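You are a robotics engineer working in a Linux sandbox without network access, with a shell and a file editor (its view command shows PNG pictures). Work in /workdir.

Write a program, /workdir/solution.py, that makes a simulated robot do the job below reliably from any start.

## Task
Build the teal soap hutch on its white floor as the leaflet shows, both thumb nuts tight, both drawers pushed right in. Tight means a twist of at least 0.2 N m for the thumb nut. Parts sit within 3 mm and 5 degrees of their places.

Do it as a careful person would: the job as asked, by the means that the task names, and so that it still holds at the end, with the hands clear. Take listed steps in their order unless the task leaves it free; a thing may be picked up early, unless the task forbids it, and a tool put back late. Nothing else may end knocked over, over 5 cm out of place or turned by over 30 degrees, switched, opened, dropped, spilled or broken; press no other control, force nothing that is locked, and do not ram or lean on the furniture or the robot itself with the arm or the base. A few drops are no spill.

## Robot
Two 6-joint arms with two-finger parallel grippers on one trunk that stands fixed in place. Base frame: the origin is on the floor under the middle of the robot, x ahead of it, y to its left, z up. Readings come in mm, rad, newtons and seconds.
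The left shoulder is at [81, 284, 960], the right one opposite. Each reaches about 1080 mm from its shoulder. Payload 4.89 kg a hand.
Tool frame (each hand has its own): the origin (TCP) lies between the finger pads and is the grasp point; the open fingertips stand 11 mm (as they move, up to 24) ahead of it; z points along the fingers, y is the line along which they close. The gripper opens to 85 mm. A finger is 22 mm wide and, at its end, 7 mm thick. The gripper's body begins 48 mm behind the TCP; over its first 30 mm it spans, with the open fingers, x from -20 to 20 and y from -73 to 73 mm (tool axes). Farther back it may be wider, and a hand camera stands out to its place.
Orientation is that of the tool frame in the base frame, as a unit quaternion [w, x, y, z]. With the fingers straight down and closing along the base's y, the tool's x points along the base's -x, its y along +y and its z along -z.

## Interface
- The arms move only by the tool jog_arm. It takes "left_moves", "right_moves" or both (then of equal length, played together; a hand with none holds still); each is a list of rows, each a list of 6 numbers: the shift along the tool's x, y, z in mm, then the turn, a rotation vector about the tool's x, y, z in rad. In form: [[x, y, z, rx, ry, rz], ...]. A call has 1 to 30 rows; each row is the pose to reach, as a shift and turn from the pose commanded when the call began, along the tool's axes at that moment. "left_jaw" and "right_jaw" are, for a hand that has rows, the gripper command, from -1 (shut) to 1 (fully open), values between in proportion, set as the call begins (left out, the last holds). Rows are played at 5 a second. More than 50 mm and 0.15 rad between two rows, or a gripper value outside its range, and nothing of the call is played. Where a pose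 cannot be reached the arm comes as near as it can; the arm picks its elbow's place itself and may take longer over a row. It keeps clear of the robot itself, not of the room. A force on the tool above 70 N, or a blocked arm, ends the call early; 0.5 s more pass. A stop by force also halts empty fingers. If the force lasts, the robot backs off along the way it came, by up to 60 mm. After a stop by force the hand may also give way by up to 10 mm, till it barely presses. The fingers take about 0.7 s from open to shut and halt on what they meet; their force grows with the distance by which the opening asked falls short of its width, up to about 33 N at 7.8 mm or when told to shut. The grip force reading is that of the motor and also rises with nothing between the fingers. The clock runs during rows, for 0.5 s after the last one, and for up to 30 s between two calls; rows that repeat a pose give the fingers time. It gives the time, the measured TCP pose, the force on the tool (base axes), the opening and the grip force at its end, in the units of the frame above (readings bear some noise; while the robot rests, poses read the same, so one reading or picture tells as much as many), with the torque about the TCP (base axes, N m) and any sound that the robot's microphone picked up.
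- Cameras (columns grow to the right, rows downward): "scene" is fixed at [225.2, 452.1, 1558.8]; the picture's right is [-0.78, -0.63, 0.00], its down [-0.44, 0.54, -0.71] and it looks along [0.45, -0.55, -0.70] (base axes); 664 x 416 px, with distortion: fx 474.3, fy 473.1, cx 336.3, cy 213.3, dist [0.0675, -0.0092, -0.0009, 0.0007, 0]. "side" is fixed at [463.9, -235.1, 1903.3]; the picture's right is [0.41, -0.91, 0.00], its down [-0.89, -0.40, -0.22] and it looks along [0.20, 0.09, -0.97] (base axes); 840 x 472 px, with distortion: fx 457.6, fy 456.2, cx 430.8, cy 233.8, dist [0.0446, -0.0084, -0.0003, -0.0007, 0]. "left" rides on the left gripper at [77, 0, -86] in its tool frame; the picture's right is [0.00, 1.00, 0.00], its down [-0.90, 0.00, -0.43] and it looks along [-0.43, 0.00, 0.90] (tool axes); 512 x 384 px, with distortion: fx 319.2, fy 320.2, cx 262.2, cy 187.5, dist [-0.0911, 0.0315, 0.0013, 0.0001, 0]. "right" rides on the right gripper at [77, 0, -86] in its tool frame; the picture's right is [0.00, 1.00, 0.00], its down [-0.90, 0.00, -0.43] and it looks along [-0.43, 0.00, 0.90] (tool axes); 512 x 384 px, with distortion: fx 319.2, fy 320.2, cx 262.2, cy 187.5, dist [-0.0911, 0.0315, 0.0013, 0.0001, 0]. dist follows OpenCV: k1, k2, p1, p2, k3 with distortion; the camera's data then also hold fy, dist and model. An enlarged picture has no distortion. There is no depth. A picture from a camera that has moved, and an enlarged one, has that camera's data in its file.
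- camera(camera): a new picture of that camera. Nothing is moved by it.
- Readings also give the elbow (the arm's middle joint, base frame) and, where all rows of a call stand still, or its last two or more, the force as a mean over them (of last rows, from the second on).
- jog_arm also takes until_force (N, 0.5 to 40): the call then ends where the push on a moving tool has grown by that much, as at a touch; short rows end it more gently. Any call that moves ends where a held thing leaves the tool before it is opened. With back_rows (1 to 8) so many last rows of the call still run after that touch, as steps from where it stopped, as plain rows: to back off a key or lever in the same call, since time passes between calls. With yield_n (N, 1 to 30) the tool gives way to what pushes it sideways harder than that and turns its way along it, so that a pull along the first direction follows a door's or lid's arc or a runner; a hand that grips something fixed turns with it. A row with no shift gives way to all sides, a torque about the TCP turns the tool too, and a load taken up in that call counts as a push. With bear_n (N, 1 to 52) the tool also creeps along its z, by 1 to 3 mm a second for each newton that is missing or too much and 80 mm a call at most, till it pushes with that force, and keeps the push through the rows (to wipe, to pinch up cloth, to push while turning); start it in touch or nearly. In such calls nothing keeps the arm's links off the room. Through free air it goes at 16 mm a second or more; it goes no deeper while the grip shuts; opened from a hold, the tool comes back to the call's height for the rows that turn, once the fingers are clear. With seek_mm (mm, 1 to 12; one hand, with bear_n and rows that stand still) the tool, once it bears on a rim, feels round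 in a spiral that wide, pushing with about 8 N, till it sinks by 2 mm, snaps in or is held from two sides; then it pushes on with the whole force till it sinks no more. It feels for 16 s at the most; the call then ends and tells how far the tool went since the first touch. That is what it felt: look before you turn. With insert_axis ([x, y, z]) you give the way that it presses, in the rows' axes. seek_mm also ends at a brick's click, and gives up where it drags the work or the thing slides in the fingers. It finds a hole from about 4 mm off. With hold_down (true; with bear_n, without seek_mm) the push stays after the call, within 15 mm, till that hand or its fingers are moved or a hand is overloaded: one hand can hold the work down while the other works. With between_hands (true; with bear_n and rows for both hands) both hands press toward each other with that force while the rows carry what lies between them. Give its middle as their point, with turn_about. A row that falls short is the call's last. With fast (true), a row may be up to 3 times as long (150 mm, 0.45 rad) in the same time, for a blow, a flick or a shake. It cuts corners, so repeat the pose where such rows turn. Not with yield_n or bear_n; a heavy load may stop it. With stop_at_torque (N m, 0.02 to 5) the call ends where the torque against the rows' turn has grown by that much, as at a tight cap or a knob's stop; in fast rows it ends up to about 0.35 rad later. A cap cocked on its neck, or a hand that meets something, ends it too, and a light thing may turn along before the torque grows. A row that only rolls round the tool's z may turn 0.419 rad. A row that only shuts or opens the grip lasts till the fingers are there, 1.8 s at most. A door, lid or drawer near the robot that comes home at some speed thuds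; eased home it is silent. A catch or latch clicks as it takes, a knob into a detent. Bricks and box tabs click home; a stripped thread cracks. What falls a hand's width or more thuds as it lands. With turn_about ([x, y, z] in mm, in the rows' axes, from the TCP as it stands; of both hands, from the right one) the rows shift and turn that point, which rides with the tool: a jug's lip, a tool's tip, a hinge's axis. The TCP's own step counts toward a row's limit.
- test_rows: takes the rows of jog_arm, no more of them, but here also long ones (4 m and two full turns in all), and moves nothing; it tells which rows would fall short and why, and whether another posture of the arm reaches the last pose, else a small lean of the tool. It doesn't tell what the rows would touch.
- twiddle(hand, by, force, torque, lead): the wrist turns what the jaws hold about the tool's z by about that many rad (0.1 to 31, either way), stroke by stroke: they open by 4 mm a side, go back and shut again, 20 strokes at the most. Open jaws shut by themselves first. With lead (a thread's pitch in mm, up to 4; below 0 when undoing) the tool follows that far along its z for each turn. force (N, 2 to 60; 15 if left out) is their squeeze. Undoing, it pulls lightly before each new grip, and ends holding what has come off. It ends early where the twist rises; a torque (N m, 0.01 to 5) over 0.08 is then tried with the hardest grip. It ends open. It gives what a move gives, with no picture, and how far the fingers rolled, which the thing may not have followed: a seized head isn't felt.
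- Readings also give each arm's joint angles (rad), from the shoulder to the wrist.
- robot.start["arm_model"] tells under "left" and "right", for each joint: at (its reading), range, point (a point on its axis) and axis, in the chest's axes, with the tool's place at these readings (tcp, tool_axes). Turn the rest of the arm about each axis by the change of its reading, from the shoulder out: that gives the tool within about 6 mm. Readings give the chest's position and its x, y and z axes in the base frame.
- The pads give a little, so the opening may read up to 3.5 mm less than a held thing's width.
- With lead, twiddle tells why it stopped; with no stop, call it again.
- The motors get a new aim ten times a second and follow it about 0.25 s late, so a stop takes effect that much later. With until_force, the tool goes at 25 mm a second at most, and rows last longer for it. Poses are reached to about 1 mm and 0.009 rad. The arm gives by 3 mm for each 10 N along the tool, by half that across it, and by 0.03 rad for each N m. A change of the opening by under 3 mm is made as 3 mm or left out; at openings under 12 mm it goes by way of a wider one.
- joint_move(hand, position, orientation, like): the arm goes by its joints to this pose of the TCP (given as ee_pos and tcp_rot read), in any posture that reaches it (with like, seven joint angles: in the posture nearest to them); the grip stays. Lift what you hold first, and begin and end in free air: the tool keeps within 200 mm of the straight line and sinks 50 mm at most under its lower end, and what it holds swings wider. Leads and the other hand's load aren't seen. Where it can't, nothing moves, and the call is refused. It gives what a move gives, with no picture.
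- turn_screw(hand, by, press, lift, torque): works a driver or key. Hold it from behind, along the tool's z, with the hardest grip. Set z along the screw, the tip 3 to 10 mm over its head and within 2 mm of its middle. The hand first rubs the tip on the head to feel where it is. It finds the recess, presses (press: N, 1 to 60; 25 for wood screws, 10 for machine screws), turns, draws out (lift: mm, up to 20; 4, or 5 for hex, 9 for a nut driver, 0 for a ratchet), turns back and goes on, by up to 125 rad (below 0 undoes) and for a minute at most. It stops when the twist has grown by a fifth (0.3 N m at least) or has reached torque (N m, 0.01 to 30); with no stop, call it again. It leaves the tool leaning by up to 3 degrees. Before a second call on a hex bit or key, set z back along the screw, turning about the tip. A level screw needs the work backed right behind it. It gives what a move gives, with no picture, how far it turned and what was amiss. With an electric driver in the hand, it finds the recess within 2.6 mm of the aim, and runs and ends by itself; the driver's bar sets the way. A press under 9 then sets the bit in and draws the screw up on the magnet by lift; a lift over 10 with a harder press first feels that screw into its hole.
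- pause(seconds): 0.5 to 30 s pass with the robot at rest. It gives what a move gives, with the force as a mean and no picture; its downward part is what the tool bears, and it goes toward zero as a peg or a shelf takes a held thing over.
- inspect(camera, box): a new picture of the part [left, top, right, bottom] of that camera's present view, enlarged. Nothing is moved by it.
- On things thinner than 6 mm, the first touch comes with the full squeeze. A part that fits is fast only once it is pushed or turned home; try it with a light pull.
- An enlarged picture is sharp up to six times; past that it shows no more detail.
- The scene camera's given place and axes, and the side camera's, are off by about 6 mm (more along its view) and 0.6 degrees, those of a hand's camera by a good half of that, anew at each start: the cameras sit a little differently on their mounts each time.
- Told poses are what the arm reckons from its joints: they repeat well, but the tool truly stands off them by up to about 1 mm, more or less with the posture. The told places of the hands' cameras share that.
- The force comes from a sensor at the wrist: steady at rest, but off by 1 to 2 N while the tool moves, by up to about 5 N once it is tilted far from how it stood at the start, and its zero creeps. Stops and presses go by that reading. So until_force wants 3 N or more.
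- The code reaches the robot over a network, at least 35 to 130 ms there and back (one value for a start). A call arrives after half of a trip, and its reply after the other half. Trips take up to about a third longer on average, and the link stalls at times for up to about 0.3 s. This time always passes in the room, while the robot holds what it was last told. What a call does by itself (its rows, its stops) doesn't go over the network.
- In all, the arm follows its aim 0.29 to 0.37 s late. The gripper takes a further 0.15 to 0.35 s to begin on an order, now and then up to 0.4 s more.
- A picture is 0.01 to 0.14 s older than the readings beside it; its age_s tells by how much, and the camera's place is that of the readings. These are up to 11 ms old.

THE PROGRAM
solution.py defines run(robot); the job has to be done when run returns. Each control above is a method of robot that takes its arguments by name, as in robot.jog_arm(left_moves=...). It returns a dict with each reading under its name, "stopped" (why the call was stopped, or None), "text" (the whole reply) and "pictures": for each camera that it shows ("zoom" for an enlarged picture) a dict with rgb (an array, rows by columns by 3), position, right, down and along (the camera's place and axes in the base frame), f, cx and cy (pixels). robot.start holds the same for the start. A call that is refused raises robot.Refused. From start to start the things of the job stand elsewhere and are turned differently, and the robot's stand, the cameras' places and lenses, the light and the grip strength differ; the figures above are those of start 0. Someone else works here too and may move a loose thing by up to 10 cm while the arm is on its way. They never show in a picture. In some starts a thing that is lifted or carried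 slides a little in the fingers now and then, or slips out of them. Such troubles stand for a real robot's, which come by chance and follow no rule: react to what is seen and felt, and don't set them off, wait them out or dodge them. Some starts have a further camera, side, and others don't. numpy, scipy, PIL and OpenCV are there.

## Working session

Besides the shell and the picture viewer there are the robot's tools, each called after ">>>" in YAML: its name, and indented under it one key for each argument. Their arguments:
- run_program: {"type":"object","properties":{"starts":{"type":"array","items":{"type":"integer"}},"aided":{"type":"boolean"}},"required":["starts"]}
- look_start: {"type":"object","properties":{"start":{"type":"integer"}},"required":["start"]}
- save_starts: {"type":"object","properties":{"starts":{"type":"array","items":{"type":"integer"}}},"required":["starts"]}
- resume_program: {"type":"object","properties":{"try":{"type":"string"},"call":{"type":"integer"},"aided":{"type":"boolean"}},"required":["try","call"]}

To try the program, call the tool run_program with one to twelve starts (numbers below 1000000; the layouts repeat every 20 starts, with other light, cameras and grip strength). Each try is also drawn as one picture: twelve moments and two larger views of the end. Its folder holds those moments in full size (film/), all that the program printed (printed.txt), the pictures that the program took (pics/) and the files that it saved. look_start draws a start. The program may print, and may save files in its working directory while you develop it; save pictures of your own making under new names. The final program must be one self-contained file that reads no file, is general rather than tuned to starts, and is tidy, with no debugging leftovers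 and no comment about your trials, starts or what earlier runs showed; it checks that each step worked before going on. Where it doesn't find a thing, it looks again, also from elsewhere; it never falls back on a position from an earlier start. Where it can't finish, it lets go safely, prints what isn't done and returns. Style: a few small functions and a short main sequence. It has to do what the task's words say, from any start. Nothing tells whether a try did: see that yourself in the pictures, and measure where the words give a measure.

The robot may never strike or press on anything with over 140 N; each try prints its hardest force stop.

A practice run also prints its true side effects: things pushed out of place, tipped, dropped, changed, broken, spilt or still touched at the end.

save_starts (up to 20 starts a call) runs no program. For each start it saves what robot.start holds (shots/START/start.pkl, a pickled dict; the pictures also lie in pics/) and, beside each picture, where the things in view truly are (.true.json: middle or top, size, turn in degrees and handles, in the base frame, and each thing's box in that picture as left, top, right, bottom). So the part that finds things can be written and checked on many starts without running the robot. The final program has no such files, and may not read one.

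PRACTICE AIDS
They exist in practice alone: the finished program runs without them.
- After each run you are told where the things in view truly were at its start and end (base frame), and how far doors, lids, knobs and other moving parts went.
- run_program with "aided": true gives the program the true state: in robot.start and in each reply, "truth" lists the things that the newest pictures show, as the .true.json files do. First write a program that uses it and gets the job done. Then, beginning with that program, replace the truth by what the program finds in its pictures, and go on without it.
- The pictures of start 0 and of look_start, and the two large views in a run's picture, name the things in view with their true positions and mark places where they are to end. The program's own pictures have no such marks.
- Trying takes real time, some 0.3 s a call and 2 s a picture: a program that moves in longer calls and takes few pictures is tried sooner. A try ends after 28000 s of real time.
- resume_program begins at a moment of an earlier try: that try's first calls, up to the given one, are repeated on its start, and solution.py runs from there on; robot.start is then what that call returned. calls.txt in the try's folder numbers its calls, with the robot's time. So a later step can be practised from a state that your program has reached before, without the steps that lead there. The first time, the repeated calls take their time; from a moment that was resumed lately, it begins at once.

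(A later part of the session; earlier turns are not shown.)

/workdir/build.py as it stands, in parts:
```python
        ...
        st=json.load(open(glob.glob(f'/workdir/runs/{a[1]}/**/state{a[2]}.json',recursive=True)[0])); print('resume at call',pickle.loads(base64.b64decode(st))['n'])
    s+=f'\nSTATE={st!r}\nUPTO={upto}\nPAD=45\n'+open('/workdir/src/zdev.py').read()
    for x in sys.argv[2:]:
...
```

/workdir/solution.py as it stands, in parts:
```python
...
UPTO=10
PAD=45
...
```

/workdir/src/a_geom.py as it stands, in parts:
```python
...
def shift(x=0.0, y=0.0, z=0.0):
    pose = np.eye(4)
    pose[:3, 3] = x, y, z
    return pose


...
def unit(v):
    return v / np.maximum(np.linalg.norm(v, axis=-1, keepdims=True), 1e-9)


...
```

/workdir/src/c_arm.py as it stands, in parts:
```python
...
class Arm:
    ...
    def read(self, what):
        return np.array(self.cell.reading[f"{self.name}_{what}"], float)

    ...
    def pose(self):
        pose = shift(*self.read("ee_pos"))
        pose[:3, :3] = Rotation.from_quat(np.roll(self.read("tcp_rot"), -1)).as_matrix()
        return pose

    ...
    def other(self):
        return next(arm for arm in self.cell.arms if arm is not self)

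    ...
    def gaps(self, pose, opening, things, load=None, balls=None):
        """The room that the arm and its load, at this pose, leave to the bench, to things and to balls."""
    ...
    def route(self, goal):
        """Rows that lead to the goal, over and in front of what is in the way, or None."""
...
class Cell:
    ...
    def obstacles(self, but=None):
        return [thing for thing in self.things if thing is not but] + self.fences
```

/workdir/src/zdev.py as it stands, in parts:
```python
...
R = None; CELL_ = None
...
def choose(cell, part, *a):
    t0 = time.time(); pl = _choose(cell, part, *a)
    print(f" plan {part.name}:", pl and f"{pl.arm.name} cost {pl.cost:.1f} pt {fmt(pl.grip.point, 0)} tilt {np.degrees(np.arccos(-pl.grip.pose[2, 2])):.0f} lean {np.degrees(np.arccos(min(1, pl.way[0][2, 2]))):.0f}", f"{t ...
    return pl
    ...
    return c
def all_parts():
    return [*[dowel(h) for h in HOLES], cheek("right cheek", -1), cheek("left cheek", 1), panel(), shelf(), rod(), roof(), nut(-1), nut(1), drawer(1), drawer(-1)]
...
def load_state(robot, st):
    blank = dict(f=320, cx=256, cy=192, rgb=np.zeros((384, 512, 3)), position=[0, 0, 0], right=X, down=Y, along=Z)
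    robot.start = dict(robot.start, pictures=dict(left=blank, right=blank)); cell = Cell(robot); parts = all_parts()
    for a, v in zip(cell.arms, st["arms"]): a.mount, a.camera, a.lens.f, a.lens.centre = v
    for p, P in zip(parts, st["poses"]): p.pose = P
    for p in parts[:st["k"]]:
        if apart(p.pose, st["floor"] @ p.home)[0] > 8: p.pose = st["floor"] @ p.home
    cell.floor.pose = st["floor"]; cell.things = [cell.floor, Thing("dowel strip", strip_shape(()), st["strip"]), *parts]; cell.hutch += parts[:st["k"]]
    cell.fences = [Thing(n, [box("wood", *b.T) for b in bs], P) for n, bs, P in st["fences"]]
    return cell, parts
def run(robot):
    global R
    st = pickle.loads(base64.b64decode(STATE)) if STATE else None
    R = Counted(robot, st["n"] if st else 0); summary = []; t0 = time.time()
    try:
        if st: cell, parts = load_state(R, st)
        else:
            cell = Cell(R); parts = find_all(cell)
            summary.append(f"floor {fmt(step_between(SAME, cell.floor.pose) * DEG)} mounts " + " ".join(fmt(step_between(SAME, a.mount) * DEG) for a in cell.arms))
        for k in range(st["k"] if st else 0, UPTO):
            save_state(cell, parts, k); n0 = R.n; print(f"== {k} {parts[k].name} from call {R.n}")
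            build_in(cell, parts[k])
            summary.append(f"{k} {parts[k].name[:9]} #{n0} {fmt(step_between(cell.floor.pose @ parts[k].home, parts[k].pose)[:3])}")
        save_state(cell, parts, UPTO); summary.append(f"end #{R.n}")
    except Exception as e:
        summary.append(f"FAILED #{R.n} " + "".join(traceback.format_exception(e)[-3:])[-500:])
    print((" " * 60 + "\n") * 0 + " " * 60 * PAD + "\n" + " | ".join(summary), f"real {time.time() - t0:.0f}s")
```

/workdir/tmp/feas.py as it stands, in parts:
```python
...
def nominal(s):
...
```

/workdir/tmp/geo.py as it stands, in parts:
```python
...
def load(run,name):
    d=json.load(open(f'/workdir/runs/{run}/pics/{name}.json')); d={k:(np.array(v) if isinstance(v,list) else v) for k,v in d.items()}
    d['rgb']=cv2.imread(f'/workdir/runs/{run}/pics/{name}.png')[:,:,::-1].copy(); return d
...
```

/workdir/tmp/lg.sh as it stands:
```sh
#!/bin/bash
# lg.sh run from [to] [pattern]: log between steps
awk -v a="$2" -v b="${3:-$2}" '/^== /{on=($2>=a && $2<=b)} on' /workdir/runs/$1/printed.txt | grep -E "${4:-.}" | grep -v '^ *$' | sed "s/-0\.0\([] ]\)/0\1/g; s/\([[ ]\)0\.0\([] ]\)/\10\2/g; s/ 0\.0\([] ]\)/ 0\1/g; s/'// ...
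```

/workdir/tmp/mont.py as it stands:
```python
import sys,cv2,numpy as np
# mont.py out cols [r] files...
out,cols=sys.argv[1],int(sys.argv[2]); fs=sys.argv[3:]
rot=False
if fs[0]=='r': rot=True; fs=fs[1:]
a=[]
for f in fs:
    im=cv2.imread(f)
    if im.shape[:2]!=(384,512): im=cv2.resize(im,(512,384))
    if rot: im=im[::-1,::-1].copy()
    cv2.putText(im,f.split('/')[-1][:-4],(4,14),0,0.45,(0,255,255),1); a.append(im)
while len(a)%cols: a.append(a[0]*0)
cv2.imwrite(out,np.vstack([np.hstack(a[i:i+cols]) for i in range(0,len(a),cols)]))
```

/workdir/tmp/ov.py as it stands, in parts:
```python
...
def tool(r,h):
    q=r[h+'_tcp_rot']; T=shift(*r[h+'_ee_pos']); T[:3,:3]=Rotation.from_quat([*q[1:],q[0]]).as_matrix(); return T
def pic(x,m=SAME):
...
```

>>> resume_program:
  try: "014_start0"
  call: 179

```text
start 0: the program ran to its end; ended at 452 s after 43 calls; force stops 0; side effects: none; picture: runs/015_start0/film.png
truly, at the start (base frame, mm): hutch dowel middle [650.0, 279.0, 762.0], turned -90.0 degrees; hutch dowel middle [650.0, 243.0, 762.0], turned -90.0 degrees; hutch dowel middle [650.0, 207.0, 762.0], turned -90.0 degrees; hutch dowel middle [650.0, 171.0, 762.0], turned -90.0 degrees; left cheek middle [830.0, 216.0, 840.0], turned -90.0 degrees; right cheek middle [830.0, 154.0, 840.0], turned -90.0 degrees; back panel middle [835.0, 285.0, 826.0], turned 0.0 degrees; divided shelf middle [920.0, -451.0, 761.0], turned -101.0 degrees; token drawer middle [712.0, -386.0, 765.0], turned -87.0 degrees; token drawer middle [730.0, -624.0, 765.0], turned -2.0 degrees; gallery rod middle [845.0, 85.0, 769.0], turned 0.0 degrees; hutch roof middle [669.0, -140.0, 761.0], turned -91.0 degrees; thumb nut middle [684.0, 69.0,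 748.0], turned -171.0 degrees; thumb nut middle [703.0, 151.0, 748.0], turned 168.0 degrees
truly, at the end (base frame, mm): hutch dowel middle [795.0, 9.0, 765.0], turned -164.0 degrees; hutch dowel middle [697.0, 37.0, 788.0], turned 2.0 degrees; hutch dowel middle [791.0, 40.0, 795.0], turned -178.0 degrees; left cheek middle [850.0, 100.0, 789.0], turned -90.0 degrees; right cheek middle [754.0, -56.0, 798.0], turned -24.0 degrees; back panel middle [972.0, -103.0, 773.0], turned 61.0 degrees; divided shelf middle [840.0, -129.0, 795.0], turned -90.0 degrees; token drawer middle [712.0, -386.0, 765.0], turned -87.0 degrees; token drawer middle [730.0, -624.0, 765.0], turned -2.0 degrees; gallery rod middle [845.0, 84.0, 769.0], turned 0.0 degrees; hutch roof middle [669.0, -140.0, 761.0], turned -91.0 degrees; thumb nut middle [684.0, 69.0, 748.0], turned -171.0 degrees; thumb nut middle [703.0, 151.0, 748.0], turned 168.0 degrees
                                                                                                                                                                                                                                                                                                                                                                                                                                                                                                                                                                                                                                                                                                                                                                                                                                                                                                                                                                                                                                                                                                                                                                                                                                                                                                                                                                                                                                                                                                       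                                                                                                                                                                                                                                                                                                                                                                                                                                                                                                                                                                                                                                                                                                                        
7 shelf #179 [1.8 0.8 -6.7] | FAILED #222   File "solution.py", line 945, in search
    find(cell, survey, part, flat(part.pose[2, 3] - BENCH), 6)
    ~~~~^^^^^^^^^^^^^^^^^^^^^^^^^^^^^^^^^^^^^^^^^^^^^^^^^^^^^^
  File "solution.py", line 879, in find
    raise Trouble(f"the {thing.name} was not found")
<run_path>.Trouble: the rod was not found
 real 126s
```

```bash
cd /workdir && W=230 tmp/lg.sh 015_start0 7 8
```

```text
== 7 shelf from call 179
 plan shelf: right cost 0.8 pt [0 0 15] tilt 10 lean 0 0.0s
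  #180 t367 r n26 [-250.0 -32.7 -117.0 42.7 -57.3 -71.4] {jaw: -0.46} -> [908.1 -446.9 847.8] F[0.2 -0.3 0.1] T[0.05 0.02 0.02] o22.9 g0  
  fit#181 shelf 0.72 moved[0.4 -0.6 -0.1 0.1 0.1 0.1] anch [] cams [0.01 0.00]
  #182 t368 r n1 [-0.4 -0.7 24.9 0 0.1 -0.1]  -> [913.0 -448.3 823.5] F[0.3 0.7 0.2] T[-0.11 0.05 0.01] o22.9 g0  
  #183 t371 r n10 [0 0 45.0 0 0 0] {until_force: 8} -> [919.2 -449.5 790.1] F[-0.5 0.1 0.8] T[-0.03 0.01 0.04] o22.9 g0 stopped in row 10 (right hand): the force on the tool changed by as much as was asked; the commanded pose now 
  #184 t372 r n3 [0 0 0 0 0 0] {jaw: -1.0} -> [918.6 -448.7 790.2] F[1.7 -0.2 2.0] T[-0.07 0.06 -0.01] o8.8 g32  
  #185 t374 r n4 [-5.2 0.1 -29.6 0 0 0]  -> [918.3 -449.1 819.4] F[0.2 0.3 -4.4] T[-0.26 -0.09 0.01] o8.8 g32  
  #186 t380 l n28 [171.9 599.3 -135.6 0.2 35.6 0]  -> [429.7 469.0 1160.3] F[0 -0.7 0.7] T[0.11 0.01 0.00] o85.0 g0  
  #187 t387 r n29 [287.1 267.5 -109.8 -1.8 -0.2 -11.2]  -> [673.9 -128.9 877.6] F[0 0.4 -3.7] T[-0.24 -0.12 0.01] o8.8 g33  
  #188 t391 l n17 [-227.4 -216.6 136.5 42.5 -27.8 80.8] {jaw: 1.0} -> [677.1 253.4 1064.9] F[1.0 1.9 -1.5] T[-0.33 0.11 -0.09] o85.0 g0  
  #189 t392 r n2 [0.8 0.1 7.2 0 0.1 0]  -> [674.5 -128.1 870.6] F[-0.1 0.9 -3.4] T[-0.30 -0.11 0.00] o8.8 g33  
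  fit#191 shelf 0.63 moved[0.1 0.4 0 -0.7 -0.4 0] anch [0.93 0.00 0.00 0.00 0.00 0.08 0.09 0.00] cams [1.25 0.10] [1.52 0.07]
  #192 t394 r n1 [-0.3 -1.0 0 -0.7 0.4 0.1]  -> [674.6 -129.6 870.9] F[0.6 0.5 -3.9] T[-0.26 -0.03 0.02] o8.8 g33  
  fit#194 shelf 0.62 moved[0.2 -0.3 -0.4 0 0 -0.1] anch [0.92 0.00 0.00 0.00 0.00 0.08 0.06 0.00] cams [1.39 0.08] [1.32 0.03]
  #195 t395 r n1 [0.1 0.3 -0.4 0 0 -0.1]  -> [674.6 -129.6 870.8] F[0.5 -0.2 -3.9] T[-0.17 -0.03 0.04] o8.8 g33  
  fit#197 shelf 0.61 moved[-0.1 -0.1 0 0 0 0] anch [0.94 0.00 0.00 0.00 0.00 0.09 0.06 0.00] cams [1.47 0.08] [1.48 0.03]
  #198 t396 r n1 [-0.1 0.1 0 0 0 0]  -> [674.6 -129.6 870.8] F[0 0.2 -3.8] T[-0.22 -0.11 0.03] o8.8 g32  
  fit#200 shelf 0.61 moved[0 0.2 0 0.1 0 0] anch [0.94 0.00 0.00 0.00 0.00 0.10 0.09 0.00] cams [1.54 0.08] [1.44 0.02]
  #201 t397 r n1 [0 -0.1 0 0.1 0 0]  -> [674.6 -129.6 870.8] F[0.5 0.5 -3.4] T[-0.27 -0.03 0.02] o8.8 g33  
  #202 t404 r n30 [-58.8 -0.1 10.1 0 0 0] {until_force: 7} -> [734.1 -128.8 871.6] F[-0.3 -0.4 -3.7] T[-0.12 -0.18 0.03] o8.8 g32  
  #203 t411 r n30 [-58.8 -0.1 10.1 0 0 0] {until_force: 7} -> [794.1 -128.7 870.7] F[-0.1 0.5 -4.4] T[-0.25 -0.13 0.01] o8.8 g33  
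  #204 t416 r n23 [-45.1 -0.1 7.7 0 0 0] {until_force: 7} -> [839.5 -129.1 871.4] F[0.5 0.6 -3.5] T[-0.30 -0.04 0.03] o8.8 g32  
  #205 t417 r n3 [0.7 -0.1 3.9 0 0 0] {until_force: 7} -> [839.8 -128.9 867.3] F[0.3 -0.1 -3.7] T[-0.17 -0.05 0.05] o8.8 g33  
  #206 t419 r n3 [0.5 0 3.0 0 0 0] {until_force: 5} -> [840.1 -129.1 864.8] F[0.2 0.8 -4.6] T[-0.27 -0.12 0.01] o9.2 g33  
  #207 t420 r n3 [0 0 0 0 0 0] {jaw: -0.46} -> [839.5 -128.1 864.7] F[0.1 1.0 0.2] T[-0.13 0.03 0.00] o23.5 g0  
  #208 t422 r n5 [0 0 -40.0 0 0 0]  -> [833.2 -128.8 904.4] F[-0.4 0.6 -0.9] T[-0.07 -0.07 0.00] o23.5 g0  
  fit#210 shelf 0.17 moved[2.3 0.8 -2.8 -0.1 0 0.4] anch [0.46 0.00 0.00 0.00 0.00 0.16 0.12 0.12] cams [1.06 0.11] [1.06 0.04]
== 8 rod from call 210
 plan rod: right cost 2.4 pt [0 -30 -10] tilt 20 lean 0 1.3s
  #211 t430 r n30 [12.6 186.6 -133.6 12.1 -1.2 -153.9] {jaw: -0.45} -> [796.9 56.3 1034.7] F[0.6 0.1 -0.5] T[0.01 0.07 0.01] o23.5 g0  
  #212 t433 r n11 [-76.5 1.4 174.2 0.6 1.5 -25.6] {jaw: -0.45} -> [786.3 86.6 846.9] F[0.2 0.9 0.4] T[-0.12 0.08 -0.01] o23.5 g0  
  fit#213 rod 0.29 moved[-0.9 0.2 0 0 0 0.3] anch [] cams [0.00 0.00]
  #214 t438 l n18 [-14.0 -64.6 -121.2 -43.8 26.2 -79.8] {jaw: 1.0} -> [612.7 329.7 1160.0] F[0.8 -0.6 1.4] T[0.08 0.11 -0.01] o85.0 g0  
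  #215 t445 r n30 [-10.3 330.3 -427.4 -11.0 -1.1 166.6] {jaw: 1.0} -> [629.2 -242.5 1246.9] F[0.3 0.8 0.3] T[-0.10 0.08 0.00] o85.0 g0  
  #216 t447 r n7 [39.0 -8.1 81.7 -0.3 0.4 12.9] {jaw: 1.0} -> [612.4 -258.9 1159.5] F[0.7 0.4 0.2] T[-0.06 0.11 0.00] o85.0 g0  
  #219 t449 r n10 [0.3 -300.3 0 0 0 0.1] {jaw: 1.0} -> [612.3 -559.5 1159.8] F[-0.1 0.7 0.1] T[-0.08 0.01 0.03] o85.0 g0  
  #220 t452 l n11 [-0.2 -299.9 0.2 0 0.1 0] {jaw: 1.0} -> [612.5 30.2 1159.9] F[0.3 -0.1 0.9] T[0.04 0.09 0.00] o85.0 g0  
 cands rod: 0.30@[843 84 769]-90 0.29@[843 84 769]90 0.21@[624 -132 769]180
7 shelf #179 [1.8 0.8 -6.7] | FAILED #222   File "solution.py", line 945, in search
    find(cell, survey, part, flat(part.pose[2, 3] - BENCH), 6)
    ~~~~^^^^^^^^^^^^^^^^^^^^^^^^^^^^^^^^^^^^^^^^^^^^^^^^^^^^^^
  File "solution.py", line 879, in find
    raise Trouble(f"the {thing.name} was not found")
<run_path>.Trouble: the rod was not found
 real 126s
```

View /workdir/runs/015_start0/film.png

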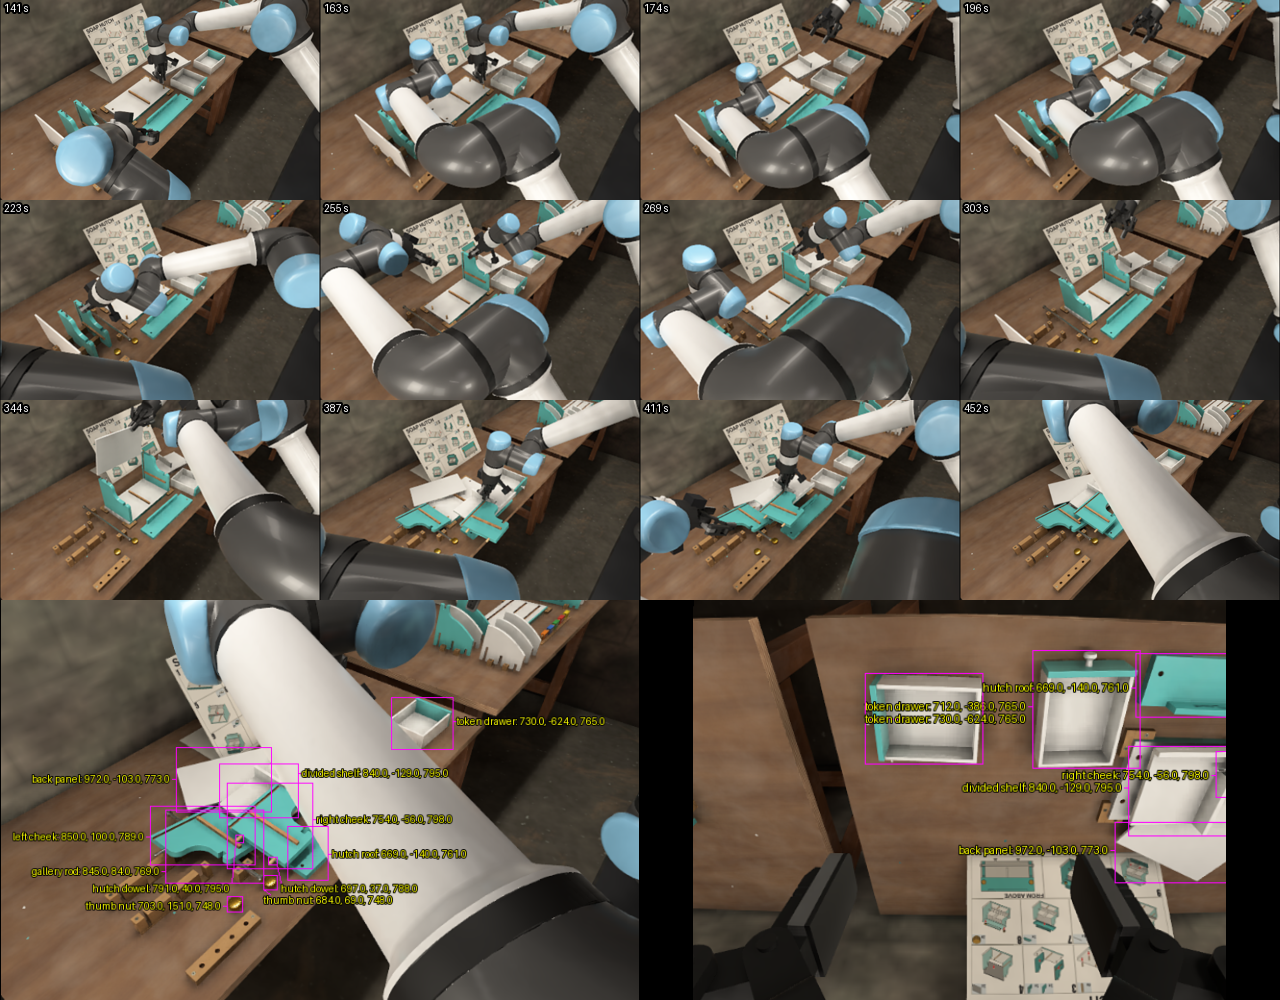

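```bash
cd /workdir && cat tmp/lib.py; cat tmp/feas.py; ls runs/015_start0/pics | tail -40 | grep png | tr '\n' ' '; ls runs/015_start0/film; sed -n '150,190p' runs/015_start0/calls.txt | tr '\n' ';'
```

```text
import glob,pickle,time,json,sys
for f in sorted(glob.glob('/workdir/src/[a-y]_*.py')+glob.glob('/workdir/src/[a-y][0-9]_*.py'),key=lambda f:f.replace('_','0')): exec(compile(open(f).read(),f,'exec'))
np.set_printoptions(precision=1,suppress=True,linewidth=170)
def layout(s):
    T={}
    for f in glob.glob(f'/workdir/shots/{s}/**/*.true.json',recursive=True):
        for t in json.load(open(f))['things']: T[(t['name'],tuple(t['centre']))]=t
    return list(T.values())
FL={}
for ss,f in (((0,1,4,9,13),(850,-130)),((2,3,6,8,10,11,15),(850,-80)),((5,7,14,19),(850,-280)),((12,),(900,-180)),((16,17),(900,-80)),((18,),(900,-130))):
    for s in ss: FL[s]=f
from lib import *
class C: pass
def nominal(s):
    c=C(); c.reading=pickle.load(open(f'/workdir/shots/{s}/start.pkl','rb')); c.arms=[Arm(c,'left',1),Arm(c,'right',-1)]
    F=shift(*FL[s],740); c.floor=Thing('floor',floor_shape(),F); T=layout(s)
    P=lambda t:shift(*t['centre'][:2],740)@turn(Z,t['yaw']+90)
    get=lambda n:sorted([t for t in T if t['name']==n],key=lambda t:t['centre'][1])
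    parts=[]
    def add(p,pose): p.pose=pose; parts.append(p)
    for h,y in zip(HOLES,PEGS): add(dowel(h),F@shift(-200,355+y,5))
    add(cheek('right cheek',-1),F@shift(-20,279.5,5)); add(cheek('left cheek',1),F@shift(-20,349.5,5))
    add(panel(),F@shift(-15,415,5)@turn(Z,90))
    for t in get('divided shelf')[:1]: add(shelf(),P(t))
    add(rod(),F@shift(-5,215,29)@turn(Z,90))
    for t in get('hutch roof')[:1]: add(roof(),P(t))
    for t,side in zip(get('thumb nut'),(-1,1)): add(nut(side),P(t))
    for t,side in zip(get('token drawer')[::-1],(1,-1)): add(drawer(side),P(t)@shift(8.5))
    c.things=[c.floor,Thing('strip',strip_shape(()),F@shift(-200,355))]+parts
    return c,parts
if __name__=='__main__':
  for s in map(int,sys.argv[1:]):
    c,parts=nominal(s); o=f'{s} {FL[s]}'
    for p in parts:
        if p.name in ('dowel','thumb nut'): p.pose=c.floor.pose@p.home; continue
        t0=time.time(); pl=choose(c,p); dt=time.time()-t0
        if pl is None: o+=f'\n   {p.name}: NONE'
        else:
            a=pl.arm; tk=p.pose@pl.take@pl.grip.pose; tilt=np.degrees(np.arccos(-pl.grip.pose[2,2])); lean=np.degrees(np.arccos(min(1,pl.way[0][2,2])))
            o+=f'\n   {p.name}: {a.name} cost {pl.cost:.1f} pt {pl.grip.point} tilt {tilt:.0f} lean {lean:.0f} spare {a.spare(tk):.0f}/{min(a.spare(w@pl.grip.pose) for w in pl.way):.0f} roll {a.posture(tk)[5]:.0f}/{a.posture(pl.way[-1]@pl.grip.pose)[5]:.0f} {dt:.1f}s'
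        p.pose=c.floor.pose@p.home
    print(o)
214_zoom.png 217_zoom.png 227_zoom.png 228_zoom.png 230_zoom.png 231_zoom.png 233_zoom.png 234_zoom.png 236_zoom.png 237_zoom.png 247_zoom.png 248_zoom.png 252_zoom.png 256_zoom.png 257_zoom.png 260_zoom.png 261_zoom.png 00_141s.png
01_163s.png
02_174s.png
03_196s.png
04_223s.png
05_255s.png
06_269s.png
07_303s.png
08_344s.png
09_387s.png
10_411s.png
11_452s.png
150 287.9 s jog_arm;151 287.9 s inspect;152 288.0 s inspect;153 302.6 s jog_arm;154 309.5 s jog_arm;155 311.0 s jog_arm;156 311.0 s inspect;157 312.0 s jog_arm;158 314.7 s jog_arm;159 316.4 s jog_arm;160 318.2 s jog_arm;161 325.2 s jog_arm;162 331.9 s jog_arm;163 334.1 s jog_arm;164 340.5 s jog_arm;165 341.6 s jog_arm;166 341.6 s inspect;167 341.7 s inspect;168 343.6 s jog_arm;169 343.6 s inspect;170 343.7 s inspect;171 344.9 s jog_arm;172 346.7 s jog_arm;173 349.4 s jog_arm;174 356.0 s jog_arm;175 357.5 s jog_arm;176 359.1 s jog_arm;177 360.8 s jog_arm;178 360.8 s inspect;179 360.9 s inspect;180 367.0 s jog_arm;181 367.1 s inspect;182 368.2 s jog_arm;183 370.9 s jog_arm;184 372.5 s jog_arm;185 374.0 s jog_arm;186 380.5 s jog_arm;187 387.1 s jog_arm;188 391.4 s jog_arm;189 392.4 s jog_arm;190 392.5 s inspect;
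```

```bash
cd /workdir/tmp && cat > t1.py <<'E'
from feas import *
c,parts=nominal(0)
for p in parts[:7]: p.pose=c.floor.pose@p.home
c.fences=[]; c.obstacles=lambda but=None:[t for t in c.things if t is not but]
sh=parts[7]; pl=choose(c,sh); a=pl.arm
a.load=sh; a.grip=pl.grip.pose; a.aim=shift(z=30)@sh.pose@a.grip
c.reading['left_ee_pos']=[430,470,1160]; c.reading['right_opening']=9
ps=a.route(shift(z=8)@pl.way[0]@a.grip)
for p in ps[::2]: print(p[:3,3], a.gaps(p,9,c.obstacles(sh),sh).min().round(1))
E
python t1.py; python mont.py m1.png 2 ../runs/015_start0/film/08_344s.png ../runs/015_start0/film/09_387s.png
```

```text
[ 907.7 -448.6  842. ] 24.0
[ 885.6 -444.3  907. ] 33.2
[ 863.5 -440.   972. ] 30.6
[ 841.4 -435.7 1037. ] 67.7
[ 815.5 -403.3 1074.5] 294.9
[ 782.4 -346.1 1084.5] 304.9
[ 745.  -293.8 1094.5] 314.8
[ 704.1 -246.7 1104.5] 324.8
[ 660.1 -205.  1114.5] 334.9
[ 613.7 -168.9 1124.5] 344.9
[ 600.6 -150.1 1097. ] 317.5
[ 622.3 -144.3 1032. ] 252.5
[ 644.1 -138.6  967. ] 81.5
[ 665.8 -132.9  902. ] 21.4
```

View /workdir/tmp/m1.png

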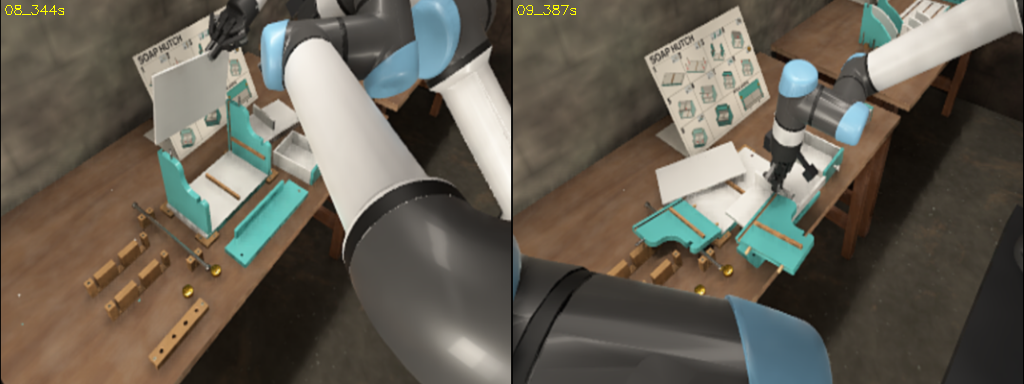

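```bash
cd /workdir/tmp && cat > st.py <<'E'
from lib import *
import base64
STATE='';UPTO=0;PAD=0
_src=open('/workdir/src/zdev.py').read()
exec(_src[_src.index('def all_parts'):_src.index('def run(')])
class Rb: pass
def state(run,k,s=None):
    st=pickle.loads(base64.b64decode(json.load(open(f'/workdir/runs/{run}/state{k}.json'))))
    r=Rb(); r.start=pickle.load(open(f'/workdir/shots/{(int(run.split("start")[1]) if s is None else s)%20}/start.pkl','rb'))
    return load_state(r,st)
def setpose(arm,P,opening=None):
    rd=arm.cell.reading; rd[arm.name+'_ee_pos']=P[:3,3]; rd[arm.name+'_tcp_rot']=np.roll(Rotation.from_matrix(P[:3,:3]).as_quat(),1); arm.aim=P
    if opening is not None: rd[arm.name+'_opening']=opening
E
cat > t1.py <<'E'
from st import *
c,parts=state('015_start0',7)
for p in parts[:8]: print(p.name,p.pose[:3,3])
sh=parts[7]; pl=choose(c,sh); a=pl.arm
a.load=sh; a.grip=pl.grip.pose; setpose(a,shift(z=30)@sh.pose@a.grip,9); setpose(a.other,a.other.rest)
ps=a.route(shift(z=8)@pl.way[0]@a.grip)
print(len(ps))
for p in ps[::2]: print(p[:3,3], a.gaps(p,9,c.obstacles(sh),sh).min().round(1))
E
python t1.py
```

```text
dowel [ 890.5 -264.3  744.8]
dowel [ 795.7 -263.7  745.1]
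dowel [890.2   5.9 745. ]
dowel [795.2   5.7 745.1]
right cheek [ 850.1 -264.7  757.5]
left cheek [850.4   6.1 757.4]
back panel [ 924.  -129.1  758. ]
shelf [ 920.8 -449.2  740. ]
28
[ 908.5 -446.8  842. ] 23.3
[ 886.4 -442.5  907. ] 31.3
[ 864.3 -438.3  972. ] 28.9
[ 842.2 -434.1 1037. ] 67.0
[ 816.2 -401.7 1074.5] 294.9
[ 782.9 -344.7 1084.5] 304.8
[ 745.5 -292.6 1094.5] 314.8
[ 704.5 -245.6 1104.5] 324.8
[ 660.4 -204.1 1114.5] 334.8
[ 613.9 -168.1 1124.5] 344.9
[ 600.8 -149.3 1097. ] 317.5
[ 622.6 -143.6 1032. ] 252.5
[ 644.3 -137.8  967. ] 81.9
[ 666.1 -132.   902. ] 21.2
```

```bash
cd /workdir && cat tmp/mont.py; ls runs/005_start0/pics/*.png | wc -l; python - <<'E'
import sys; sys.path.insert(0,'tmp')
from lib import *
# crops round the nuts from all pictures of runs 005/012/013/014 in which a nut is large
out=[]
for f in glob.glob('runs/00[5-7]_start0/pics/*zoom.json')+glob.glob('runs/01[0-4]_start0/pics/*zoom.json'):
    d=json.load(open(f)); R=np.array([d['right'],d['down'],d['along']]); 
    for c in ([684,69,748],[703,151,748]):
        l=R@(np.array(c)-d['position'])
        if l[2]<50: continue
        u=l[:2]/l[2]*d['f']+[d['cx'],d['cy']]; s=d['f']/l[2]
        if 14*s<u[0]<512-14*s and 14*s<u[1]<384-14*s: out.append((s,f,u,np.degrees(np.arccos(-unit(np.array(c)-d['position'])[2]))))
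out.sort(key=lambda o:-o[0]); tiles=[]; seen=[]
for s,f,u,a in out:
    if any(abs(a-b)<5 for b in seen): continue
    seen.append(a); im=cv2.imread(f[:-5]+'.png'); k=8/s
    M=np.array([[k,0,160-k*u[0]],[0,k,160-k*u[1]]]); t=cv2.warpAffine(im,M,(320,320),flags=cv2.INTER_CUBIC); cv2.putText(t,f'{a:.0f}deg {s:.1f}px/mm',(4,14),0,.5,(0,255,255),1); tiles.append(t); print(f,round(s,1),round(a))
    if len(tiles)==4: break
cv2.imwrite('tmp/m1.png',np.hstack(tiles))
E
```

```text
import sys,cv2,numpy as np
# mont.py out cols [r] files...
out,cols=sys.argv[1],int(sys.argv[2]); fs=sys.argv[3:]
rot=False
if fs[0]=='r': rot=True; fs=fs[1:]
a=[]
for f in fs:
    im=cv2.imread(f)
    if im.shape[:2]!=(384,512): im=cv2.resize(im,(512,384))
    if rot: im=im[::-1,::-1].copy()
    cv2.putText(im,f.split('/')[-1][:-4],(4,14),0,0.45,(0,255,255),1); a.append(im)
while len(a)%cols: a.append(a[0]*0)
cv2.imwrite(out,np.vstack([np.hstack(a[i:i+cols]) for i in range(0,len(a),cols)]))
28
runs/013_start0/pics/037_zoom.json 3.6 22
runs/005_start0/pics/060_zoom.json 3.4 42
runs/005_start0/pics/066_zoom.json 2.2 60
runs/012_start0/pics/021_zoom.json 1.0 31
```

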